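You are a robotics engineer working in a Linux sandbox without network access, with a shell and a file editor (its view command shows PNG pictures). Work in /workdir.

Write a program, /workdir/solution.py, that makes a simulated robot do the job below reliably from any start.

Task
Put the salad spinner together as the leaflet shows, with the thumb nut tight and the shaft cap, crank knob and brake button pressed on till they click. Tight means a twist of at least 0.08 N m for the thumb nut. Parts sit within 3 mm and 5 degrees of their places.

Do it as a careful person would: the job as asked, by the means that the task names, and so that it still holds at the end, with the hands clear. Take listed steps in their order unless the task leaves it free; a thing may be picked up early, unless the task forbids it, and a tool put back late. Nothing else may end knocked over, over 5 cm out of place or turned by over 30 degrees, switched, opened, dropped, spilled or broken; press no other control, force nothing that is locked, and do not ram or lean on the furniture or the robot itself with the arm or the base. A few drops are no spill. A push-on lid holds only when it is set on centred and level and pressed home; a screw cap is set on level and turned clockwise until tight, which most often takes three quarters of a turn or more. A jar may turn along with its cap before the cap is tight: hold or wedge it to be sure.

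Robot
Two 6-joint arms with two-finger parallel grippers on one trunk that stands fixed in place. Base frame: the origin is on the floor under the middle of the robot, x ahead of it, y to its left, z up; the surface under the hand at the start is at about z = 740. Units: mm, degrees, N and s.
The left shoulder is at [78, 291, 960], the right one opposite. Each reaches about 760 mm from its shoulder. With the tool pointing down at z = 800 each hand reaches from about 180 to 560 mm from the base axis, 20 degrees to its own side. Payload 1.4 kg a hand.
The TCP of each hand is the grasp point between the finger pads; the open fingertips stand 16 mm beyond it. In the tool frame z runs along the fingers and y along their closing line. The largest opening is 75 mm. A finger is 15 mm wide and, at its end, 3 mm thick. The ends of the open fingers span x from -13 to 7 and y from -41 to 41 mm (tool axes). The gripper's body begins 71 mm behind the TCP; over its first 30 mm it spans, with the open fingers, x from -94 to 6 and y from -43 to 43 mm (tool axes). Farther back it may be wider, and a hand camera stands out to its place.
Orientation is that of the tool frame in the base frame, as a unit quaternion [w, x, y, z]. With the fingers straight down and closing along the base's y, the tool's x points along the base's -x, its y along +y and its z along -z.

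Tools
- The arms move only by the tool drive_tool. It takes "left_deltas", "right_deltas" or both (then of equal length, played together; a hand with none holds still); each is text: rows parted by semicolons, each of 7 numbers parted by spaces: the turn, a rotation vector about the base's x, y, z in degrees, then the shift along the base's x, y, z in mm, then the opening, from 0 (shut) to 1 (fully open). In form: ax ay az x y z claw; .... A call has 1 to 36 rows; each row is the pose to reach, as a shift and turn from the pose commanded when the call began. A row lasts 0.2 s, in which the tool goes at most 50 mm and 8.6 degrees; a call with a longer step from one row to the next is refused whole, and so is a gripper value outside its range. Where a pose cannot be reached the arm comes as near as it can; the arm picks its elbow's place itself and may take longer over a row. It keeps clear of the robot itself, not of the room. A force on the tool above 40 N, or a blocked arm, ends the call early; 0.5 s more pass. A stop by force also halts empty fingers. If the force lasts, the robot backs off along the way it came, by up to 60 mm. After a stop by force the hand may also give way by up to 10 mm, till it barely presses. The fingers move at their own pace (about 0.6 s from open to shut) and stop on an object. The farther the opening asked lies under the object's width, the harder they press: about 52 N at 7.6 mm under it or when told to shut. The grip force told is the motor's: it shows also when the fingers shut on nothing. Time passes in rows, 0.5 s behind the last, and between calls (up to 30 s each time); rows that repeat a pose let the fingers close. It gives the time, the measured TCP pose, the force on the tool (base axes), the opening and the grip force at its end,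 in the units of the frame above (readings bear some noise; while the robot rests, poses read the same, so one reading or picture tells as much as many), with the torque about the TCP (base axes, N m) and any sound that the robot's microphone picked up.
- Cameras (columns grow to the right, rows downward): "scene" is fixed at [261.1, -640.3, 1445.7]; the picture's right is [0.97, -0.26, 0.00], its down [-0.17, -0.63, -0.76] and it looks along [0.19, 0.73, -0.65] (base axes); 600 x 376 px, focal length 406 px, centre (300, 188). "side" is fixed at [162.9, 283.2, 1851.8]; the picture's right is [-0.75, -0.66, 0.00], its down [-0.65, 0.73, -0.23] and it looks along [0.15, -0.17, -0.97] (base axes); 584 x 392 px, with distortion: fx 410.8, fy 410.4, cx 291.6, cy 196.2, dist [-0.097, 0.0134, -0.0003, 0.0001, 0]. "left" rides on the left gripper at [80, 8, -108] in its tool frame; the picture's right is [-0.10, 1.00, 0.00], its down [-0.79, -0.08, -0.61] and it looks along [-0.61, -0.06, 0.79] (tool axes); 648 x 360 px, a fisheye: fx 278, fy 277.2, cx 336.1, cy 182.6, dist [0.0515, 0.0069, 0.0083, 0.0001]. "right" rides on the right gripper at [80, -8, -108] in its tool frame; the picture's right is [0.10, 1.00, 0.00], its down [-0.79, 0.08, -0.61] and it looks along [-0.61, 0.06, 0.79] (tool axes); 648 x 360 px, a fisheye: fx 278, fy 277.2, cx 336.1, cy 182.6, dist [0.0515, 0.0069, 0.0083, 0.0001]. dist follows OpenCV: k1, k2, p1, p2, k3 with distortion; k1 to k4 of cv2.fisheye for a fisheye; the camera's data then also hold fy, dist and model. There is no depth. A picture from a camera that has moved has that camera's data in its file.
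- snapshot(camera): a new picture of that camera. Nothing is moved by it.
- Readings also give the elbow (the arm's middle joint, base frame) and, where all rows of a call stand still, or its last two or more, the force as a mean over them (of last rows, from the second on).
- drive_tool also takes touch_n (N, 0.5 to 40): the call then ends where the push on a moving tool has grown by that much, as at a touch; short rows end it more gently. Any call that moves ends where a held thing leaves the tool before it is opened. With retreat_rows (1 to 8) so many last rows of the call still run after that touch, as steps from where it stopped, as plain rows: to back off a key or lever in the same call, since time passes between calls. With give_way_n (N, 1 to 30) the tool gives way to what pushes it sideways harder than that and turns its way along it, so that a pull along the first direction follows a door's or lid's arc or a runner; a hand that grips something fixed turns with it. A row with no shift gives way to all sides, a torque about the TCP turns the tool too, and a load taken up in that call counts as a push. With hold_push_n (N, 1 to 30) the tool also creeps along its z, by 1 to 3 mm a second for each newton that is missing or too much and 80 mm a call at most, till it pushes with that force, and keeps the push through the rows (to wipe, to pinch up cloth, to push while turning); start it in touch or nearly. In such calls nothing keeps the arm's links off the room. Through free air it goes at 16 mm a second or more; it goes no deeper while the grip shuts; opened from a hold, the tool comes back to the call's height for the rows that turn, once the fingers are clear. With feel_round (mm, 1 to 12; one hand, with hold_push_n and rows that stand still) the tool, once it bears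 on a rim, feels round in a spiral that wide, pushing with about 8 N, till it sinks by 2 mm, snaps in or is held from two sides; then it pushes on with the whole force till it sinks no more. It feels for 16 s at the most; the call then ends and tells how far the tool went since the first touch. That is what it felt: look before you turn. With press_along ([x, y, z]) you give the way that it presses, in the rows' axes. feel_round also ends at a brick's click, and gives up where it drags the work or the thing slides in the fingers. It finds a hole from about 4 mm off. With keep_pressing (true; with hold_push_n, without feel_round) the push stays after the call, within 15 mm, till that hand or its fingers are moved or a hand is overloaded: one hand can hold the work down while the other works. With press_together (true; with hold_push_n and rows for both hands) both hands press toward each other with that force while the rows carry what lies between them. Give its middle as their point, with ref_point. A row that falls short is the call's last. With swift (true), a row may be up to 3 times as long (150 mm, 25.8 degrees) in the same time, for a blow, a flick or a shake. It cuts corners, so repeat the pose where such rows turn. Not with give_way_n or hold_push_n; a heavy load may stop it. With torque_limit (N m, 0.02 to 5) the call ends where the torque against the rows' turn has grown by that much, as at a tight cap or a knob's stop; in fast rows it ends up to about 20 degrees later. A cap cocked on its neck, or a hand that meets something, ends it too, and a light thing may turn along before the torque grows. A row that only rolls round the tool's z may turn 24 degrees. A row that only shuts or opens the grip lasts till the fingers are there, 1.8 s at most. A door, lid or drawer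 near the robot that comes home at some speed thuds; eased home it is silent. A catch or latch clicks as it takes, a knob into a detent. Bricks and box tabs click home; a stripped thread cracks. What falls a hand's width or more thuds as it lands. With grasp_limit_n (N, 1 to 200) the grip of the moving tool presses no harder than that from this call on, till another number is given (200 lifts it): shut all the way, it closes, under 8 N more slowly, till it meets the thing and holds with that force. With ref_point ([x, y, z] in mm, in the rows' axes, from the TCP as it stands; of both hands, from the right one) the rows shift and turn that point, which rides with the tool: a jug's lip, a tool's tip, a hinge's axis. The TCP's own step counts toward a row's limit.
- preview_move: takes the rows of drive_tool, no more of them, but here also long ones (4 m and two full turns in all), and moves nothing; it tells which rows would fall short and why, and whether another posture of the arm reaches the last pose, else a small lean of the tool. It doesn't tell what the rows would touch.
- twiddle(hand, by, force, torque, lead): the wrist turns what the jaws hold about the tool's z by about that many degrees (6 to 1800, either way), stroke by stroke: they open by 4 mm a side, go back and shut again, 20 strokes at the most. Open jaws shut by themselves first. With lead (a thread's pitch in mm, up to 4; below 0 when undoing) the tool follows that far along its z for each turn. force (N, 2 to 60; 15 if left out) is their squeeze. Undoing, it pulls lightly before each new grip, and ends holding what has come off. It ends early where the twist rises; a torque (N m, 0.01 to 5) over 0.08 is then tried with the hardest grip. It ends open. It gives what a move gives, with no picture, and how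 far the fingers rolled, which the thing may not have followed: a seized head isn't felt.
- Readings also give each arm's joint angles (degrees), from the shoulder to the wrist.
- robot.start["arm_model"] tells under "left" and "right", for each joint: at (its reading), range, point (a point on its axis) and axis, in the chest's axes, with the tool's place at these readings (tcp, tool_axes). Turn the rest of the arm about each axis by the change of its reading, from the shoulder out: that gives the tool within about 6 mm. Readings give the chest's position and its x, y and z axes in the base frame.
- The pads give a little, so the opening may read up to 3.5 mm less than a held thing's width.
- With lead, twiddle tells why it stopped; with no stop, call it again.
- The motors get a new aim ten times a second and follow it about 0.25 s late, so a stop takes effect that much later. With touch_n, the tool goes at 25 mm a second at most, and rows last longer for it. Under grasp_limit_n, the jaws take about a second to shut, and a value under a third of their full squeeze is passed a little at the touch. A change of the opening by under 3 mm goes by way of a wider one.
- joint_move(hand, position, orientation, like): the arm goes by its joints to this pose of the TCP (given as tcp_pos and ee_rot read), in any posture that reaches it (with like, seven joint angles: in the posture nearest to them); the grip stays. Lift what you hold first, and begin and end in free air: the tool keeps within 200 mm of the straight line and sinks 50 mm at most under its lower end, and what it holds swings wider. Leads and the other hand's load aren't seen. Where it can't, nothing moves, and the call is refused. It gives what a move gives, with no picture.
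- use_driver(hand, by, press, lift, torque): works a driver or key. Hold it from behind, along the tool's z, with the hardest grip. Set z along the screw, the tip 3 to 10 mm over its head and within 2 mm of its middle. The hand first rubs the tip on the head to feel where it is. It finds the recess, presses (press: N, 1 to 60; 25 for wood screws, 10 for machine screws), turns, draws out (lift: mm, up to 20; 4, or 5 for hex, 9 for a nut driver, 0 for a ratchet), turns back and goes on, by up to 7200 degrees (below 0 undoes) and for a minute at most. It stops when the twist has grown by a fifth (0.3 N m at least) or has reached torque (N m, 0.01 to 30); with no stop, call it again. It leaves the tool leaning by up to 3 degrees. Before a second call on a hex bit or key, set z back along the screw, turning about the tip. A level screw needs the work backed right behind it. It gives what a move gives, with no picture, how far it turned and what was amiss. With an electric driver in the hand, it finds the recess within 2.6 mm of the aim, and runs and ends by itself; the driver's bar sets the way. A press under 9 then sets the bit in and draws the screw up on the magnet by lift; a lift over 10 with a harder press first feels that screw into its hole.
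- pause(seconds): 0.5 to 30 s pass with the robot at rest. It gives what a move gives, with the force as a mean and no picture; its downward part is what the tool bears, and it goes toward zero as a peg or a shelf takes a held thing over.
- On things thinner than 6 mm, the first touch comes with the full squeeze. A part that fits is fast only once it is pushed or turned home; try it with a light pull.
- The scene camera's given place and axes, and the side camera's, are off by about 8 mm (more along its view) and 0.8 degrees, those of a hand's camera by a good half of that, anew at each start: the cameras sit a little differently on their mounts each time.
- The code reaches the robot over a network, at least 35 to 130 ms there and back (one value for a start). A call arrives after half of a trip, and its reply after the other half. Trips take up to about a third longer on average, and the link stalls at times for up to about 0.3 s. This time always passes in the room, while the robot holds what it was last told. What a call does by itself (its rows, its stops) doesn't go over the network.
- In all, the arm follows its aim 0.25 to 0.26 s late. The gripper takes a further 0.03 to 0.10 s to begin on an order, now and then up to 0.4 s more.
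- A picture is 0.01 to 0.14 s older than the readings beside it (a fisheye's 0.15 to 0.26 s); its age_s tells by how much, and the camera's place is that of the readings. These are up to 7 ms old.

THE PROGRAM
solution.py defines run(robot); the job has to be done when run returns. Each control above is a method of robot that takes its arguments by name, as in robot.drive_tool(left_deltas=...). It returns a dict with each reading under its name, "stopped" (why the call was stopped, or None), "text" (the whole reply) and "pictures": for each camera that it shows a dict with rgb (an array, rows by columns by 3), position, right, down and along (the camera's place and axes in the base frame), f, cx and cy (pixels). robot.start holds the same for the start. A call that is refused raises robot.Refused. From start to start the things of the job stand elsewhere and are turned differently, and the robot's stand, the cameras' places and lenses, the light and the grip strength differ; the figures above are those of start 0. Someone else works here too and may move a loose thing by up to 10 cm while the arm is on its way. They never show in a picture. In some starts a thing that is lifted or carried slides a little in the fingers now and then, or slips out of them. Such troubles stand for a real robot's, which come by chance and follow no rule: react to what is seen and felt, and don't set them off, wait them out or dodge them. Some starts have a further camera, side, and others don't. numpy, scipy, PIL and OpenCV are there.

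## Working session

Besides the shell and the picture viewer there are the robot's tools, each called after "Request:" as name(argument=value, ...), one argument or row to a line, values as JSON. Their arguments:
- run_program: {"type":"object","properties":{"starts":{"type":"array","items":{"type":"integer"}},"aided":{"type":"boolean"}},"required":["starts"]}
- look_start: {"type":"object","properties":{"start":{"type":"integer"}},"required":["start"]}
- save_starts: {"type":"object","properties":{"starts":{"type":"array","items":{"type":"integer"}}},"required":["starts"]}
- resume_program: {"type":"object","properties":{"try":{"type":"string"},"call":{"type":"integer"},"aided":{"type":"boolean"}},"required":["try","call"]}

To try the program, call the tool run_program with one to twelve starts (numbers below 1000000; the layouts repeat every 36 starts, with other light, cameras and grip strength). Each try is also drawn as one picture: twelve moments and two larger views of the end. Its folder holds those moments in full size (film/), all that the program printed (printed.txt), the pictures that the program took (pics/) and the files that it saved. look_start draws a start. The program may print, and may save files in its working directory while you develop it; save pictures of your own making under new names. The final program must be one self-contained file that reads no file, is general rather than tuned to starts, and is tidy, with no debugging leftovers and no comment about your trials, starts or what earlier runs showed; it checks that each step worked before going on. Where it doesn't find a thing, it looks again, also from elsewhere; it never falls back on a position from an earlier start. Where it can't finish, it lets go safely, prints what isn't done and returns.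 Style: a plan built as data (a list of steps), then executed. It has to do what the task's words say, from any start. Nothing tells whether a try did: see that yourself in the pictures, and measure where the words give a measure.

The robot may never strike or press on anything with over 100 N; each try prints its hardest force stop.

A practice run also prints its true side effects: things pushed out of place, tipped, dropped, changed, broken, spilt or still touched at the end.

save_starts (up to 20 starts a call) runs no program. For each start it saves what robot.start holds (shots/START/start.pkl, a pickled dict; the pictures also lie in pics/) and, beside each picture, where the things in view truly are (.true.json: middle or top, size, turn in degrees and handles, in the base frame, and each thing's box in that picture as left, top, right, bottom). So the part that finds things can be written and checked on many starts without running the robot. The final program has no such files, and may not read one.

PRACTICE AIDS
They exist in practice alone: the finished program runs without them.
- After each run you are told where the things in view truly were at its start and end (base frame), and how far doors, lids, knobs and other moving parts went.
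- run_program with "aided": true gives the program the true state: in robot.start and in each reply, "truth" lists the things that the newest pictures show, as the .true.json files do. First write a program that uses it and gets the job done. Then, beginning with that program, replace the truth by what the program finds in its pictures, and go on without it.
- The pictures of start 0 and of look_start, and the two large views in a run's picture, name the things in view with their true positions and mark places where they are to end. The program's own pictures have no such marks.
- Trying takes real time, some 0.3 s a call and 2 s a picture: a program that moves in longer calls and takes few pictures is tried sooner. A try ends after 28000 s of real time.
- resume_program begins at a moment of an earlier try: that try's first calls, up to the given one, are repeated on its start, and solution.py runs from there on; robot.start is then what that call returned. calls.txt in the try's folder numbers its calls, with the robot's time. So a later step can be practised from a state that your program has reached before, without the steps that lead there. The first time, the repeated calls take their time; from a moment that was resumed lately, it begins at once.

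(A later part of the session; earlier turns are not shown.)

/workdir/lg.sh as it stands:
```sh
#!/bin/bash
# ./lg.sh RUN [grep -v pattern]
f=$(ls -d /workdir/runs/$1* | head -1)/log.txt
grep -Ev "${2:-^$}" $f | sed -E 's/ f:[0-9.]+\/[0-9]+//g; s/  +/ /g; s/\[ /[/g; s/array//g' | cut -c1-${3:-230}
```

Request:
run_program(
  starts=[176],
  aided=true,
)

```text
start 176: the program ran to its end; ended at 1577 s after 704 calls; force stops 0; side effects: none; picture: runs/033_start176/film.png
truly, at the start (base frame, mm): spinner basket middle [657.0, 267.0, 790.0], turned -90.0 degrees; drive disc middle [471.0, 437.0, 773.0], turned 177.0 degrees; spinner lid middle [655.0, -208.0, 773.0], turned -52.0 degrees; small gear middle [504.0, 20.0, 758.0], turned 26.0 degrees; crank wheel middle [446.0, -133.0, 764.0], turned 135.0 degrees; shaft cap middle [523.0, 184.0, 760.0], turned 119.0 degrees; thumb nut middle [521.0, -378.0, 752.0], turned 179.0 degrees; crank knob middle [447.0, -354.0, 768.0], turned 172.0 degrees; brake button middle [422.0, 51.0, 753.0], turned 56.0 degrees; spinner board middle [597.0, 62.0, 759.0], turned -90.0 degrees; spinner bowl middle [642.0, 62.0, 799.0], turned -90.0 degrees
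truly, at the end (base frame, mm): spinner basket middle [644.0, 59.0, 798.0], turned -102.0 degrees; drive disc middle [645.0, 59.0, 850.0], turned 120.0 degrees; spinner lid middle [645.0, 60.0, 860.0], turned -62.0 degrees; small gear middle [645.0, 59.0, 856.0], turned 49.0 degrees; crank wheel middle [668.0, 20.0, 863.0], turned 173.0 degrees; shaft cap middle [645.0, 59.0, 871.0], turned 119.0 degrees; thumb nut middle [685.0, 36.0, 869.0], turned 145.0 degrees; crank knob middle [447.0, -354.0, 768.0], turned 172.0 degrees; brake button middle [422.0, 51.0, 753.0], turned 55.0 degrees; spinner bowl middle [644.0, 59.0, 799.0], turned -87.0 degrees; spinner board middle [597.0, 62.0, 759.0], turned -90.0 degrees; spinner leaflet middle [920.0, 18.0, 873.0], turned -94.0 degrees
nut: the nut does not lie as it seemed
nut: the nut does not lie as it seemed
nut: the nut was not found
nut: the nut was not found
nut: the nut was not found
nut: the nut was not found
nut: the nut was not found
nut: the nut was not found
Traceback (most recent call last):
  File "solution.py", line 2286, in run
    try: (EXPERIMENT or final_run)(P)
         ~~~~~~~~~~~~~~~~~~~~~~~~~^^^
  File "solution.py", line 2160, in run
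    builder.carry_out(left[0])
    ~~~~~~~~~~~~~~~~~^^^^^^^^^
  File "solution.py", line 2245, in guarded
    try: return co(B,s)
                ~~^^^^^
  File "solution.py", line 2199, in g
    r=f(self,*a,**k)
  File "solution.py", line 2145, in carry_out
    raise Trouble(f'the {step.part} could not be brought home')
          ~~~~~~~^^^^^^^^^^^^^^^^^^^^^^^^^^^^^^^^^^^^^^^^^^^^^^
  File "solution.py", line 2268, in trouble
    if D.troubles>MAXT: raise RuntimeError('too many troubles')
                        ^^^^^^^^^^^^^^^^^^^^^^^^^^^^^^^^^^^^^^^
RuntimeError: too many troubles
calls 704 pics 158 real 2254s
```

```bash
cd /workdir && ./lg.sh 033 "checkpoint|settled|search|watch|update" 215 | grep -v "^ \|Traceback" | tail -n +18 | head -150
```

```text
[24 55s] button E[415.9 46.3 757.7] y0 t0.3 T[422, 51, 753] y56 t37
[24 55s] move basket left last cost 3.09 site (0, 0, 42) pick [4. 55. 72. 12. 94. 1.] pitch 42 goal [638. 57. 761.] [23. 63. 55. 21. 90. -2.] pitch 42 tilt 0 yaw -23
[33 87s] fingers 0 19.80 tool [643.7 262.9 800.4]
[34 90s] took basket E[648. 263. 830.6] y0 t1.4 T[652, 266, 830] y-90 t1 w 19.80
[40 106s] in hand basket E[631.9 56.7 896.9] y-23 t1.6 T[635, 61, 895] y-113 t2 miss [-7.4 0. 98.5] | bowl E[638.4 57.1 799.7] y-0 t0.2 T[642, 62, 799] y-90 t0
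[45 116s] in hand basket E[638.5 57.3 845.2] y-23 t0.3 T[642, 62, 844] y-113 t0 miss [0.4 0.1 46.8] | bowl E[638.4 57.2 799.7] y-0 t0.2 T[642, 62, 799] y-90 t0
[47 123s] press 3 {} off [0.6 -0.6 0.7] F [-0.9, 1.5, 2.8] w 19.80 T[643, 61, 798] y-113 t0
[52 130s] choose basket 0.76 lead 0.75
[52 130s] checked bowl basket E[638.1 57. 798.4] y-23 t0.2 T[642, 61, 798] y-113 t0
[52 130s] move disc left last cost 4.49 site (0, 0, 18) pick [-12. 32. 122. -9. 112. 24.] pitch 41 goal [638. 57. 829.] [22. 60. 49. 29. 90. -2.] pitch 42 tilt 0 yaw -68
[62 151s] fingers 0 10.80 tool [463.4 428.2 780.9]
[63 154s] took disc E[466.8 431.7 824.6] y-0 t1.0 T[469, 436, 822] y176 t1 w 10.80
[70 174s] in hand disc E[633.9 57.8 887.8] y-68 t0.8 T[638, 62, 887] y108 t1 miss [-4.3 0.7 37.6] | bowl E[637.9 57.1 799.7] y-0 t0.2 T[642, 62, 799] y-90 t0
[74 184s] in hand disc E[637.2 57.3 878.1] y-68 t0.1 T[642, 61, 877] y108 t0 miss [-0.6 0.1 27.9] | bowl E[637.8 57.1 799.8] y0 t0.1 T[642, 62, 799] y-90 t0
[76 195s] press 3 {} off [0.4 -1.1 -0.3] F [2.1, 0.2, 3.0] w 10.80 T[643, 60, 850] y108 t0
[81 205s] choose disc 0.74 lead 0.74
[81 205s] checked bowl disc E[638.5 56.6 850.3] y-68 t0.1 T[642, 60, 850] y108 t0
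[81 206s] move lid right last cost 31.57 site (-45.9, -20, 21) pick [5. 47. 97. -15. 63. -20.] pitch 51 goal [638. 57. 839.] [39. 61. 49. 16. 100. 13.] pitch 51 tilt 0 yaw -68
[89 232s] fingers 0 15.40 tool [599.6 -195.5 780.9]
[90 235s] took lid E[643.6 -215.6 802.3] y-53 t2.3 T[648, -210, 801] y-52 t2 w 15.40
[96 261s] in hand lid E[630.7 55.9 896.1] y-67 t2.8 T[634, 61, 895] y-67 t2 miss [-8.9 -1.4 35.5] | bowl E[638.6 56.7 799.8] y0 t0.1 T[642, 62, 799] y-90 t0
[101 278s] in hand lid E[639. 57.7 903.2] y-67 t0.1 T[642, 62, 901] y-67 t0 miss [0.4 0.8 42.6] | bowl E[638.6 56.8 799.8] y0 t0.1 T[642, 62, 799] y-90 t0
[103 293s] press 3 {} off [0.6 0.7 1.2] F [2.5, 1.9, 2.4] w 15.40 T[643, 63, 861] y-68 t1
[108 304s] choose lid 0.80 lead 0.80
[108 304s] checked bowl lid E[638.9 57.3 860.6] y-68 t0.1 T[643, 62, 860] y-68 t0
[119 350s] choose gear 0.78 lead 0.41
[119 350s] located gear E[498.9 16. 758.8] y8 t0.2 T[504, 20, 758] y26 t0
[119 350s] move gear left last cost 6.46 site (0, 0, 7.5) pick [31. 46. 100. -6. 87. -6.] pitch 42 goal [639. 57. 851.] [21. 60. 47. 31. 84. -9.] pitch 42 tilt 1 yaw 14
[126 381s] fingers 0 28.30 tool [493.9 20.2 769.3]
[127 384s] took gear E[500.3 14.8 792.4] y8 t0.4 T[505, 20, 791] y27 t0 w 28.30
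[133 409s] in hand gear E[638.8 54.1 903.6] y17 t1.0 T[642, 59, 903] y33 t0 miss [-0.1 -3. 46.6] | disc E[638.8 57.1 850.4] y-68 t0.6 T[642, 62, 850] y108 t0
[138 426s] in hand gear E[640.1 58.7 885.4] y14 t1.5 T[643, 64, 885] y33 t2 miss [1.4 1.5 28.5] | disc E[638.8 57.1 850.4] y-68 t0.6 T[642, 62, 850] y108 t0
[142 439s] in hand gear E[638.9 56.6 885.7] y13 t2.2 T[642, 62, 885] y33 t1 miss [0.3 -0.6 28.8] | disc E[638.8 57. 850.4] y-68 t0.6 T[642, 62, 850] y108 t0
[146 465s] press 3 {} off [2. -1.5 8.7] F [-1.5, 2.1, 3.1] w 28.30 T[644, 61, 866] y33 t0
[147 477s] press 3 {} turn off [2.1 -1.1 -0.8] F [-5.8, 3.6, 1.3] w 28.30 T[644, 61, 856] y68 t1
[152 493s] choose gear 0.39 lead 0.38
[152 493s] checked disc gear E[639. 56.9 856.9] y47 t0.6 T[644, 61, 856] y67 t0
[161 528s] choose cap 0.83 lead 0.41
[161 528s] located cap E[518.4 179.9 759.5] y0 t0.4 T[523, 184, 760] y119 t0
[161 529s] move cap left last cost 6.19 site (0, 0, 8) pick [14. 38. 115. -15. 90. -3.] pitch 42 goal [639. 58. 863.] [23. 60. 45. 34. 95. 4.] pitch 42 tilt 1 yaw -1
[168 556s] fingers 0 18.80 tool [514.4 179.8 769.5]
[169 559s] took cap E[522.1 177.6 796.9] y0 t0.5 T[525, 183, 797] y119 t0 w 18.80
[176 589s] in hand cap E[637.3 57.3 913.4] y-1 t1.2 T[640, 62, 913] y118 t1 miss [-1.9 -0.6 42.1] | disc E[639. 57.8 850.4] y-68 t0.6 T[643, 63, 850] y118 t0
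[181 606s] in hand cap E[639.4 58. 887.1] y-1 t0.4 T[642, 62, 887] y118 t2 miss [0.4 0.1 15.7] | disc E[639. 57.7 850.4] y-68 t0.5 T[643, 63, 850] y118 t0
[183 620s] press 3 {} off [2.7 -0.9 1.5] F [1.7, -0.4, 3.5] w 18.80 T[644, 61, 873] y118 t4
[184 636s] press 14 {} off [3.6 -1. -1.2] F [-5.3, 2.8, 8.4] w 18.80 T[645, 61, 871] y118 t5
[185 649s] press 3 {} off [3.6 -1.1 -1. ] F [-6.2, 3.2, 5.2] w 18.80 T[645, 61, 871] y119 t5
[186 665s] reply ['heard: snap']
[186 665s] press 22 {} off [32.9 -11.6 8.1] F [-5.4, 2.3, 12.2] w 18.90 T[673, 52, 883] y118 t9
[187 678s] press 3 {} off [28.5 -9.1 6.8] F [-6.4, 3.4, 9.8] w 18.80 T[668, 54, 881] y117 t11
[192 699s] choose cap 0.76 lead 0.74
[192 699s] checked disc cap E[640.3 56.3 871.4] y-0 t0.5 T[644, 61, 871] y118 t0
[200 724s] choose wheel 0.75 lead 0.74
[200 724s] pin 2 habit 2.50 lead 5.87 wheel E[441.4 -138.5 764.2] y121 t0.4 T[446, -133, 764] y135 t0
[200 724s] pin 2 habit 0 lead 5.87 wheel E[441.4 -138.5 764.2] y121 t0.4 T[446, -133, 764] y135 t0
[200 724s] located wheel E[441.4 -138.5 764.2] y121 t0.4 T[446, -133, 764] y135 t0
[200 724s] move wheel left last cost 7.53 site (0, 0, 18) pick [46. 52. 92. -13. 80. -10.] pitch 51 goal [661. 16. 851.] [25. 63. 44. 23. 89. -3.] pitch 51 tilt 0 yaw 153
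[207 752s] pin 3 habit 2.50 lead 2.28 wheel E[442.5 -137.7 764.2] y121 t0.5 T[446, -133, 764] y135 t0
[210 761s] fingers 0 16.70 tool [438.5 -131.9 779.1]
[211 763s] took wheel E[441.4 -137.4 794.8] y121 t0.5 T[445, -133, 794] y136 t0 w 16.70
[218 785s] in hand wheel E[657.8 15.9 906.5] y147 t3.6 T[662, 19, 906] y168 t2 miss [-3.4 0.8 43.1] | lid E[640.3 57.3 860.7] y-64 t0.3 T[644, 61, 860] y-64 t0
[226 813s] in hand wheel E[661.8 16.6 903.3] y152 t0.4 T[666, 20, 903] y173 t2 miss [1.2 0.9 39.9] | lid E[640.3 57.3 860.7] y-64 t0.2 T[644, 61, 860] y-64 t0
[234 860s] press 3 {} off [1.2 -0.5 18. ] F [-8.3, 4.1, 1.5] w 16.70 T[666, 19, 882] y175 t3
[235 864s] press 3 {} turn off [1.1 -0.7 17.4] F [-10.6, 5.6, 3.3] w 16.70 T[666, 19, 882] y-179 t3
[236 868s] press 3 {} turn off [1.2 0.6 10.6] F [1.0, -2.1, 1.6] w 16.70 T[664, 18, 874] y169 t2
[237 873s] press 3 {} turn off [2.2 0.1 0.6] F [2.3, -0.9, 0.3] w 16.70 T[667, 20, 863] y-179 t2
[242 888s] choose wheel 0.66 lead 0.67
[242 888s] checked lid wheel E[663.1 15.3 863.2] y167 t0.2 T[667, 20, 863] y-180 t0
[250 914s] choose nut 0.68 lead 0.20
[250 914s] located nut E[517.3 -382.1 753.2] y90 t86.4 T[521, -378, 752] y179 t88
[250 915s] move nut right relay cost 23.09 site (0, 0, 8.5) pick [-4. 52. 79. 45. 91. -91.] pitch 4 goal [458. -97. 760.] [38. 36. 119. -12. 128. 47.] pitch 51 tilt 31 yaw -18
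[254 932s] turned over nut
[254 932s] TROUBLE the nut does not lie as it seemed
[261 948s] choose nut 0.68 lead 0.21
[261 948s] located nut E[517.6 -381.7 753.6] y90 t86.1 T[521, -378, 752] y179 t88
[261 950s] move nut right relay cost 29.08 site (0, 0, 10.5) pick [-0. 53. 80. 44. 129. 92.] pitch 41 goal [462. -171. 757.] [32. 63. 66. 64. 112. -55.] pitch 28 tilt 17 yaw -87
[263 956s] turned over nut
[263 956s] TROUBLE the nut does not lie as it seemed
[270 975s] choose nut 0.75 lead 0.26
[270 975s] located nut E[517.5 -382.8 752.9] y91 t89.1 T[521, -378, 752] y179 t88
[270 977s] move nut right relay cost 30.47 site (0, 0, 10.5) pick [5. 58. 79. 43. 117. -83.] pitch 29 goal [459. -98. 757.] [33. 33. 120. -12. 111. 31.] pitch 42 tilt 18 yaw -3
[278 1009s] fingers 0 22.90 tool [516.7 -376.3 767.1]
[279 1012s] took nut E[517.7 -381.7 792.5] y75 t89.6 T[523, -377, 790] y-180 t88 w 22.90
[289 1041s] choose nut 0.82 lead 0.36
[289 1041s] turned over nut
[289 1041s] located nut E[459.7 -101.3 761.2] y0 t179.8 T[465, -97, 760] y100 t180
[289 1042s] move nut left relay cost 88.25 site (0, 0, 8.5) pick [44. 50. 99. -21. 90. -3.] pitch 52 goal [460. 134. 767.] [35. 69. 54. 72. 116. -60.] pitch 28 tilt 100 yaw -16
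[301 1081s] fingers 0 23.30 tool [454.5 -97. 768.4]
[302 1083s] took nut E[461.7 -104.4 797.3] y-0 t179.7 T[466, -98, 796] y100 t180 w 23.30
[313 1116s] choose nut 0.68 lead 0.28
[313 1117s] turned over nut
[313 1117s] located nut E[458.2 142.6 764.5] y86 t90.1 T[464, 145, 764] y-7 t90
[313 1118s] move nut left relay cost 13.52 site (0, 0, 8.5) pick [36. 70. 54. 73. 117. -60.] pitch 30 goal [458. 142. 757.] [28. 33. 121. -10. 114. 26.] pitch 42 tilt 18 yaw 9
[321 1142s] fingers 0 23.20 tool [455.6 136. 771.7]
[322 1144s] took nut E[457.3 142. 804.4] y10 t90.1 T[464, 144, 804] y-10 t89 w 23.20
[332 1174s] choose nut 0.74 lead 0.34
[332 1174s] located nut E[455.5 143.5 760.3] y-0 t0.2 T[461, 146, 760] y168 t180
[332 1174s] move nut right last cost 6.70 site (0, 0, 8.5) pick [49. 53. 91. -19. 91. 5.] pitch 51 goal [663. 17. 872.] [28. 64. 39. 23. 93. 7.] pitch 51 tilt 0 yaw -23
[343 1208s] fingers 0 23.20 tool [449. 139. 768.7]
[344 1211s] took nut E[455. 146.7 796.2] y0 t0.3 T[460, 147, 795] y168 t180 w 23.10
[350 1235s] in hand nut E[657.1 15. 897.2] y-22 t3.8 T[661, 18, 896] y145 t178 miss [-6.7 -2.9 16.9] | lid E[640.2 57.6 860.7] y-60 t0.3 T[644, 59, 860] y-60 t0
[356 1256s] in hand nut E[665.3 16.5 898.6] y-22 t0.3 T[669, 20, 898] y145 t178 miss [1.9 -1. 18.3] | lid E[640.2 57.7 860.7] y-60 t0.3 T[644, 59, 860] y-60 t0
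[361 1271s] in hand nut E[664. 17.4 899. ] y-22 t0.7 T[667, 20, 898] y145 t178 miss [0.8 -0.2 18.8] | lid E[640.1 57.7 860.6] y-60 t0.3 T[644, 59, 860] y-60 t0
[364 1287s] press 3 {} off [5.8 5. 9.7] F [2.2, 1.4, 3.6] w 23.10 T[672, 25, 890] y145 t176
[365 1319s] reply ['the right tool went since the first touch: [6.0, 3.8, -7.9]', 'stopped in row 4 (right hand): it sank and bears again, or is held from two sides; the commanded pose is now the measured one']
[365 1319s] press 8 {'feel_round': 4} off [12.5 10.1 4.4] F [-0.4, 0.8, -0.2] w 23.10 T[679, 30, 883] y145 t171
[366 1325s] press 3 {} off [12.6 9.9 1.1] F [0.0, -0.4, 1.1] w 23.10 T[679, 30, 880] y145 t170
[371 1339s] choose nut 0.09 lead 0.08
[371 1340s] checked lid nut E[675.5 26.6 880.2] y-25 t9.2 T[685, 36, 869] y145 t180
[383 1377s] choose nut 0.23 lead 0.23
[383 1377s] checked None nut E[662.2 17.2 879.1] y-25 t14.1 T[685, 36, 869] y145 t180
[434 1548s] TROUBLE the nut was not found
[472 1639s] TROUBLE the nut was not found
[529 1815s] TROUBLE the nut was not found
[594 1973s] TROUBLE the nut was not found
[651 2116s] TROUBLE the nut was not found
[704 2254s] TROUBLE the nut was not found
[704 2254s] TROUBLE the nut could not be brought home
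RuntimeError: too many troubles
[704 2254s] END pics 158 cpu 94.69
```

```bash
cd /workdir && wc -l src/*.py && ls
```

```text
    78 src/base0.py
    11 src/cal0.py
   143 src/dev.py
    31 src/e1.py
    20 src/e10.py
    21 src/e11.py
    25 src/e12.py
    22 src/e13.py
    40 src/e14.py
    34 src/e2.py
    30 src/e3.py
    79 src/e4.py
    19 src/e5.py
    21 src/e6.py
    14 src/e7.py
    16 src/e8.py
    24 src/e9.py
   185 src/p1_geom.py
   202 src/p2_shapes.py
   311 src/p3_vision.py
   347 src/p4_world.py
   168 src/p5_arms.py
   314 src/p6_plan.py
   638 src/p7_task.py
    33 src/vis0.py
  2826 total
__pycache__
dry.py
dryall.sh
ed.py
lg.sh
mk.sh
offl.py
ov.py
pics
runs
shots
solution.py
src
start0
tmp
tools.py
```

```bash
cd /workdir && cat src/p4*.py
```

```text
# ---------------------------------------------------------------- finding things

SIDES = ('left', 'right')
STRAY, STRAY_RANGE = np.array([.14, .09, .09, .1, .1, .1]), 25.
COLOUR = {'bowl': 'tinted', 'basket': 'green', 'disc': 'yellow', 'lid': 'white', 'wheel': 'red', 'gear': 'red',
          'cap': 'green', 'nut': 'black', 'knob': 'white', 'button': 'orange'}
LARGE = ('lid', 'disc', 'basket', 'bowl')
SMALL = ('wheel', 'gear', 'cap', 'nut', 'knob', 'button')
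TOOTHED, TUMBLING = ('wheel', 'gear'), SMALL[1:]
CELL = 3.
# For the search from above: the height of the part's mark, and (inner radius, outer radius, weight) of rings.
PATTERN = {
    'lid': (11, [(0, 88, 1), (102, 118, -1)]), 'disc': (10, [(0, 72, 1), (88, 104, -1)]),
    'basket': (45, [(0, 65, 1), (105, 125, -1)]), 'bowl': (1, [(57, 74, 1), (25, 48, -.6), (88, 100, -.4)]),
    'wheel': (10, [(0, 27, 1), (43, 52, -1)]), 'gear': (8, [(0, 11, 1), (22, 30, -1)]),
    'cap': (9, [(0, 8, 1), (19, 26, -1)]), 'nut': (9, [(0, 10, 1), (20, 27, -1)]),
    'knob': (31, [(0, 7, 1), (15, 22, -1)]), 'button': (8, [(0, 10, 1), (21, 28, -1)])}


def window(inner, outer):
    half = int(outer / CELL) + 1
    distance = CELL * np.hypot(*np.ogrid[-half:half + 1, -half:half + 1])
    inside = ((distance >= inner) & (distance <= outer)).astype(np.float32)
    return inside / inside.sum()


def phases(name):
    """Guesses for a toothed part: turned by a third of a tooth either way."""
    return [(name, np.eye(6)[5] * SHAPES[name].period / way) for way in (3, -3) if name in TOOTHED]


class World:
    """Where the parts are and how the arms' readings err."""

    def __init__(self):
        self.belief, self.bodies, self.stances = Belief(), {}, {}
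        self.count, self.gains = 0, {side: np.ones(3) for side in SIDES}
        for side in SIDES:
            self.belief.reset((side, 'mount'), [3, 3, 5.5, .35, .35, .35])
            self.belief.reset((side, 'zero'), np.full(6, 1.8))
            self.belief.reset((side, 'base'), np.full(3, 6.))
            self.belief.reset((side, 'sag'), [0, .03, .04, .3, .35, .3], [0, .055, .02, .5, .7, .5])

    def note(self, stances):
        """Takes note of the arms' postures for a picture."""
        for side, stance in stances.items():
            earlier = self.stances.get(side)
            way = 1e3 if earlier is None else norm(stance.joints - earlier.joints)
            if way < .15:
                stance.stray = earlier.stray
            else:
                self.count += 1
                stance.stray = 'stray', self.count
                if earlier is None:
                    self.belief.reset(stance.stray, STRAY)
                else:
                    self.belief.follow(stance.stray, earlier.stray, .93 * math.exp(-way / STRAY_RANGE), STRAY)
            self.stances[side] = stance
        return dict(self.stances)

    def accept(self, fit):
        self.belief = fit.belief
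        for name, body in self.bodies.items():
            body.rest = body.rest @ nudge(self.belief[name])
            self.belief.mean[self.belief.at[name]] = 0
        current = [stance.stray for stance in self.stances.values()]
        for key in [k for k in self.belief.at if k[0] == 'stray' and k[1] < self.count - 4 and k not in current]:
            self.belief.drop(key)

    def put(self, name, rest, spread, carrier=None):
        self.bodies[name] = Body(carrier, rest)
        self.belief.reset(name, spread)

    def frame(self, name):
        """The pose of a thing that is not held."""
        body = self.bodies[name]
        return body.rest if body.carrier is None else self.frame(body.carrier) @ body.rest

    def middle(self, name):
        return carry(self.frame(name), Z * SHAPES[name].height / 2)

    def root(self, name):
        carrier = self.bodies[name].carrier
        return self.root(carrier) if carrier in self.bodies else carrier or name

    def group(self, root):
        return [name for name in self.bodies if self.root(name) == root]

    def sight(self, picture, belief=None):
        return Sight(picture, self.bodies, belief or self.belief)

    def outlined(self, names):
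        """The clear bowl's outline is of use only while it is empty."""
        return [name for name in names if name != 'bowl' or self.group(name) == [name]]

    def fit(self, pictures, names, reaches=(6, 4, 2.5, 1.5, 1.5), guesses=(), start=None):
        """The best fit from a start, or from a guess: a thing and a change of its pose."""
        names, fits = self.outlined(names), []
        for name, change in [(None, 0), *guesses]:
            mean = (start or self.belief).mean.copy()
            mean[self.belief.at.get(name, [])] += change
            fits.append(fit_outlines(pictures, self.bodies, self.belief, names, reaches, mean))
        return max(fits, key=lambda fit: fit.share(*names))

    def refit(self, pictures, names):
        """A fit that allows for the cameras being much farther off than usual."""
        prior = self.belief.copy()
        for picture in pictures:
            prior.loosen(picture.stances[picture.side].stray, 6 * STRAY)
        return fit_outlines(pictures, self.bodies, prior, self.outlined(names), (16, 12, 9, 6, 4, 2.5, 1.5, 1.5))

    def overhead(self, pictures, colour, xs, ys, heights, but):
        """For each picture, a colour's map on a level surface, and where nothing known hides it."""
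        cells = grid(xs, ys)
        points = np.c_[cells, heights(cells)]
        for picture in pictures:
            sight = self.sight(picture)
            coarse = grid(range(0, picture.rgb.shape[0], 4), range(0, picture.rgb.shape[1], 4))[:, ::-1]
            depths = sight.cast(coarse, but)[0].reshape(-(-picture.rgb.shape[0] // 4), -1)
            depths = cv2.erode(np.minimum(depths, 5e3).astype(np.float32), np.ones((3, 3)))
            spots, away = sight.project(points), norm(points - sight.eye)
            seen = picture.contains(spots) & (pixels(depths, spots / 4) > away - 3)
            sharpness = np.clip((sight.eye[2] - points[:, 2]) / away * (400 / away) ** 2, 0, 2)
            like = pixels(likeness(colour, picture.rgb).astype(np.float32), spots)
            yield [a.reshape(len(xs), -1).astype(np.float32) for a in (like * seen, seen, sharpness)]

    def ground(self, places, lid_counts=False):
        """The height of the board, the table or the mounted lid at these places."""
        if 'board' not in self.bodies:
            return np.full(places.shape[:-1], BOARD_TOP)
        x, y = np.moveaxis(places[..., :2] - self.bodies['board'].rest[:2, 3], -1, 0)
        heights = np.where((x > BOARD_FRONT) & (abs(y) < BOARD_SIDE), BOARD_TOP, TABLE_TOP)
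        if lid_counts and self.bodies['lid'].carrier == 'bowl':
            top = carry(self.frame('lid'), 11 * Z)
            return np.where(norm(places[..., :2] - top[:2]) < 90, top[2], heights)
        return heights

    def search(self, name, pictures, around=None, within=150.):
        """The likeliest places of a part as (score, foot), best first."""
        lift, but = PATTERN[name][0], [name, 'board']
        if name in LARGE and name in self.bodies and self.root(name) == 'bowl':
            lift += self.frame(name)[2, 3] - BOARD_TOP
            but += self.group('bowl')
        low, high = np.array([150., -640]), np.array([780., 680])
        if 'board' in self.bodies:
            board = self.bodies['board'].rest[:2, 3]
            low, high = board + [TABLE_FRONT - 5, -600], board + [190, 600]
        if around is not None:
            low, high = np.maximum(low, around[:2] - within), np.minimum(high, around[:2] + within)
        border = PATTERN[name][1][-1][1]
        xs, ys = (np.arange(a - border, b + border, CELL) for a, b in zip(low, high))
        total, weights = 0, .3
        for like, seen, sharpness in self.overhead(pictures, COLOUR[name], xs, ys,
                                                   lambda cells: self.ground(cells, name in SMALL) + lift, but):
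            score, covered = 0, 1
            for inner, outer, weight in PATTERN[name][1]:
                area = cv2.filter2D(seen, -1, window(inner, outer))
                score = score + weight * cv2.filter2D(like, -1, window(inner, outer)) / np.maximum(area, .02)
                covered = covered * ramp(area, *((.3, .9) if weight > 0 else (0, .3)))
            total, weights = total + score * covered * sharpness, weights + covered * sharpness
        score, cells = (total / weights).ravel(), grid(xs, ys)
        score[((cells < low) | (cells > high)).any(1)] = 0
        found = []
        for _ in range(3):
            best = cells[score.argmax()]
            found.append((score.max(), np.r_[best, self.ground(best, name in SMALL)]))
            score[norm(cells - best) < border] = 0
        return found

    def amount(self, pictures, colour, points, but, belief=None):
        """The mean likeness at points (any shape, the last but one axis is averaged) where they are in view."""
        total, count = 0, 1e-6
        for picture in pictures:
            sight = self.sight(picture, belief)
            flat = points.reshape(-1, 3)
            spots = sight.project(flat)
            seen = picture.contains(spots) & (sight.cast(spots, but)[0] > norm(flat - sight.eye) - 3)
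            like = likeness(colour, pixels(picture.rgb, spots))
            total = total + (like * seen).reshape(points.shape[:-1]).sum(-1)
            count = count + seen.reshape(points.shape[:-1]).sum(-1)
        return total / count

    def find_handle(self, pictures, frame):
        """The lid's pose with the turn that its green handle shows."""
        yaws = np.arange(0, 360, 3)
        patch = grid((-6, 0, 6), range(-30, 31, 10), (26, 35)) + [*HANDLE, 0]
        options = frame @ pose(axes=about(Z, yaws))
        green = self.amount(pictures, 'green', carry(options, patch), ['lid'])
        return options[(green + np.roll(green, 3) + np.roll(green, -3)).argmax()]

    def find_pin(self, pictures, habit):
        """Turns the wheel by whole teeth to where its metal pin shows grey against the red plate.

        Habit speaks for the present turn. Returns the best turn's lead over the next best.
        """
        frame, turns = self.frame('wheel'), pose(axes=about(Z, np.arange(26) * 360 / 26))
        pin = carry(turns, np.concatenate([ring(1.8, 5, z) for z in range(14, 25, 2)]) + [*CRANK_PIN, 0])
        score = np.r_[habit, np.zeros(25)]
        for picture in pictures:
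            sight = self.sight(picture)
            rays, spots = pin - carry(inverse(frame), sight.eye), sight.project(carry(frame, pin))
            depths = sight.cast(spots.reshape(-1, 2), ['wheel'])[0].reshape(26, -1)
            seen = picture.contains(spots) & (depths > norm(rays) - 3)
            on_plate = seen & (norm((pin + rays * (11 - pin[..., 2:]) / rays[..., 2:])[..., :2]) < 28.5)
            if on_plate.any():
                grey = np.log(pixels(picture.rgb, spots) + 8) @ [-1, .5, .5]
                plate = np.where(on_plate, grey, np.median(grey[on_plate]))
                beside = (np.roll(plate, 2, 0) + np.roll(plate, -2, 0)) / 2
                hint = np.clip(grey - beside - .17, -.17, .35 * on_plate) * seen
                score += hint.sum(1) * min(1, 200 / norm(rays[0, 0])) ** 2
        self.turn_to('wheel', frame @ turns[score.argmax()])
        return np.diff(np.sort(score))[-1]

    def find_mount(self, picture):
        """A first guess of how the camera sits, from the outlines of the fingers."""
        sight, key = self.sight(picture), (picture.side, 'mount')
        steps = grid(np.arange(-9, 9.1, .75), np.arange(-9, 9.1, .75), np.arange(-15, 15.1, 1.5))
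        dark, score = np.log(picture.rgb.max(-1) + 8), 0
        for way in FINGERS:
            points, _, normals, _ = sight.outline((picture.side, way))
            points = carry(sight.to_camera @ sight.frame((picture.side, way))[0], points)
            spots = picture.project(points - steps[:, None])
            step = pixels(dark, spots + 1.5 * normals) - pixels(dark, spots - 1.5 * normals)
            score = score + np.clip(step, -.5, .5).sum(1)
        return key, steps, score

    def find_board(self, pictures):
        """The board's place from its edges and the table's, near the bowl that stands on it."""
        guess = self.bodies['bowl'].rest[:3, 3] * [1, 1, 0] + [-45, 0, BOARD_TOP]
        self.put('board', pose(guess), [3, 3, 0, 0, 0, .2])
        points, _, _, outward = SHAPES['board'].edges[SHAPES['board'].is_mark].transpose(1, 0, 2)
        steps = np.arange(-120, 120, 1.5)
        for axis in (X, Y):
            edge, score = abs(outward @ axis) > .5, 0
            for picture in pictures:
                sight = self.sight(picture)
                trial = points[edge] + guess + steps[:, None, None] * axis
                spots = [sight.project(trial + way * outward[edge]) for way in (-2, 2)]
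                inside, outside = (np.log(pixels(picture.rgb, s)[..., 2] + 8) for s in spots)
                score = score + (np.clip(inside - outside, -.3, .3) * picture.contains(spots[0])).sum(1)
            guess = guess + axis * steps[(score * np.exp(-(steps / 150) ** 2)).argmax()]
        self.put('board', pose(guess), [3, 3, 0, 0, 0, .2])

    def calibrate(self, pictures):
        """Finds the large parts in pictures from many postures, and with them the arms' errors."""
        fingers = list(product(SIDES, FINGERS))
        for side in SIDES:
            guesses = [self.find_mount(p) for p in pictures if p.side == side]
            key, steps, _ = guesses[0]
            self.belief.mean[self.belief.at[key][:3]] = steps[sum(score for _, _, score in guesses).argmax()]
        for name in LARGE:
            score, foot = self.search(name, pictures)[0]
            if score < .1:
                raise Trouble(f'the {name} is not to be seen')
            lean = 5 if name in ('lid', 'disc') else 0
            self.put(name, pose(foot), [15, 15, lean + .2, lean + .1, lean + .1, 8 * (name == 'lid')])
        self.bodies['lid'].rest = self.find_handle(pictures, self.bodies['lid'].rest)
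        prior = self.belief
        self.belief = self.fit(pictures, fingers, (2.5, 1.5)).belief
        self.belief = self.fit(pictures, LARGE, (24, 20, 16, 12, 8, 6, 4, 3)).belief
        lid = self.sight(pictures[0]).frame('lid')[0]
        self.bodies['lid'].rest = self.find_handle(pictures, lid) @ inverse(nudge(self.belief['lid']))
        self.find_board(pictures)
        prior.reset('board', self.belief.spread('board'))
        fit = fit_outlines(pictures, self.bodies, prior, fingers + ['board', *LARGE], (4, 3, 2, 1.5, 1.5),
                           self.belief.mean)
        if min(fit.share(name) for name in LARGE) < .25:
            raise Trouble('the pictures do not agree')
        self.accept(fit)
        self.balance(pictures)
        return fit

    def balance(self, pictures):
        """Takes each camera's colour cast out, by the colour of the board."""
        points = carry(self.bodies['board'].rest, grid(range(-150, 100, 20), range(-400, 400, 20), [0]))
        for side in SIDES:
            own, colours = [p for p in pictures if p.side == side], []
            for picture in own:
                sight = self.sight(picture)
                spots = sight.project(points)
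                colours += list(pixels(picture.rgb, spots[picture.contains(spots) & (sight.cast(spots)[1] == 'wood')]))
            cast = np.log(np.array(colours) + 8) - WOOD
            gains = np.exp(-np.median(cast - cast[:, 1:2], axis=0))
            self.gains[side] *= gains
            for picture in own:
                picture.rgb *= gains

    def rests(self, name, foot):
        """The ways in which a part may rest near a place, as (pose, spread, handicap)."""
        shape, around = SHAPES[name], ring(SHAPES[name].radius + 12, 16)
        levels = self.ground(foot + around) if foot[2] < 800 else foot[2:]
        options = [(pose(np.r_[foot[:2], level]), [8, 8, .3, .3, .3, shape.twist], 0) for level in set(levels)]

        def tipped(way, tilt, height, spread):
            axes = about(Z, way) @ about(Y, tilt) @ about(Z, -way * (name == 'lid'))
            options.append((pose(np.r_[foot[:2], height] - axes[:, 2] * shape.height / 2, axes), spread, .05))

        if len(set(levels)) > 1:
            downhill = 90 * round(heading(around[levels == TABLE_TOP].mean(0)) / 90)
            for tilt in (20, 45) if name in TUMBLING else (600 / shape.radius,):
                tipped(downhill, tilt, 748 + shape.height / 2, [8, 8, 4, 8, 8, shape.twist])
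        for way, level in product(range(0, 180, 30) if name in TUMBLING else (), set(levels)):
            tipped(way, 90, level + shape.radius, [1, 8, 8, 12, 2, 2 * shape.twist])
        return options

    def choose(self, name, pictures, options, carrier=None, reach=10, along=()):
        """Sets a part to the option that fits best. Returns that fit, and its lead over other tilts."""
        names, trials = {name, *along}, []
        for rest, spread, handicap in options:
            self.put(name, rest, spread, carrier)
            fit = self.fit(pictures, names, [r for r in (24, 20, 16, 13, 10, 8, 6, 4) if r <= reach])
            fit = self.fit(pictures, names, (2.5, 2, 1.5), phases(name), fit.belief)
            axis = (rest @ nudge(fit.belief[name]))[:3, 2]
            trials.append((fit.share(*names) - handicap, axis, rest, spread, fit))
        score, axis, rest, spread, fit = max(trials, key=lambda trial: trial[0])
        self.put(name, rest, spread, carrier)
        return (self.fit(pictures, names, (2.5, 2, 1.5, 1.5), phases(name), fit.belief),
                score - max((trial[0] for trial in trials if abs(trial[1] @ axis) < .92), default=0))

    def upside_down(self, name, pictures):
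        """Whether the hole, which is in the foot alone, shows at the end that is taken for the top."""
        shape, evidence = SHAPES[name], 0
        for picture, (height, way) in product(pictures, ((0, -1), (shape.height, 1))):
            sight = self.sight(picture)
            frame = sight.frame(name)[0]
            points = carry(frame, np.r_[ring(1.4, 12, height), ring(.68 * shape.radius, 12, height)])
            spots, towards = sight.project(points), sight.eye - points[0]
            seen = picture.contains(spots) & (sight.cast(spots, [name])[0] > norm(towards) - 8)
            if seen[:12].all() and seen[12:].sum() > 5:
                level = np.log(pixels(picture.rgb, spots).max(-1) + 4)
                darker = np.median(level[12:][seen[12:]]) - np.median(level[:12])
                view = ramp(way * unit(towards) @ frame[:3, 2], .25, .6) * min(1, 200 / norm(towards)) ** 4
                evidence += way * view * (np.clip(darker, 0, .8) - .3)
        return evidence > 0

    def turn_to(self, name, frame):
        """Gives a part another pose of the same outline."""
        body, at = self.bodies[name], self.belief.at[name]
        change = inverse(self.frame(name)) @ frame
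        body.rest, step = body.rest @ change, np.eye(len(self.belief.mean))
        step[np.ix_(at, at)] = np.linalg.solve(motions(change), motions(np.eye(4)))
        self.belief.cov = step @ self.belief.cov @ step.T

    def turn_over(self, name):
        self.turn_to(name, self.frame(name) @ pose(Z * SHAPES[name].height, about(X, 180)))
```

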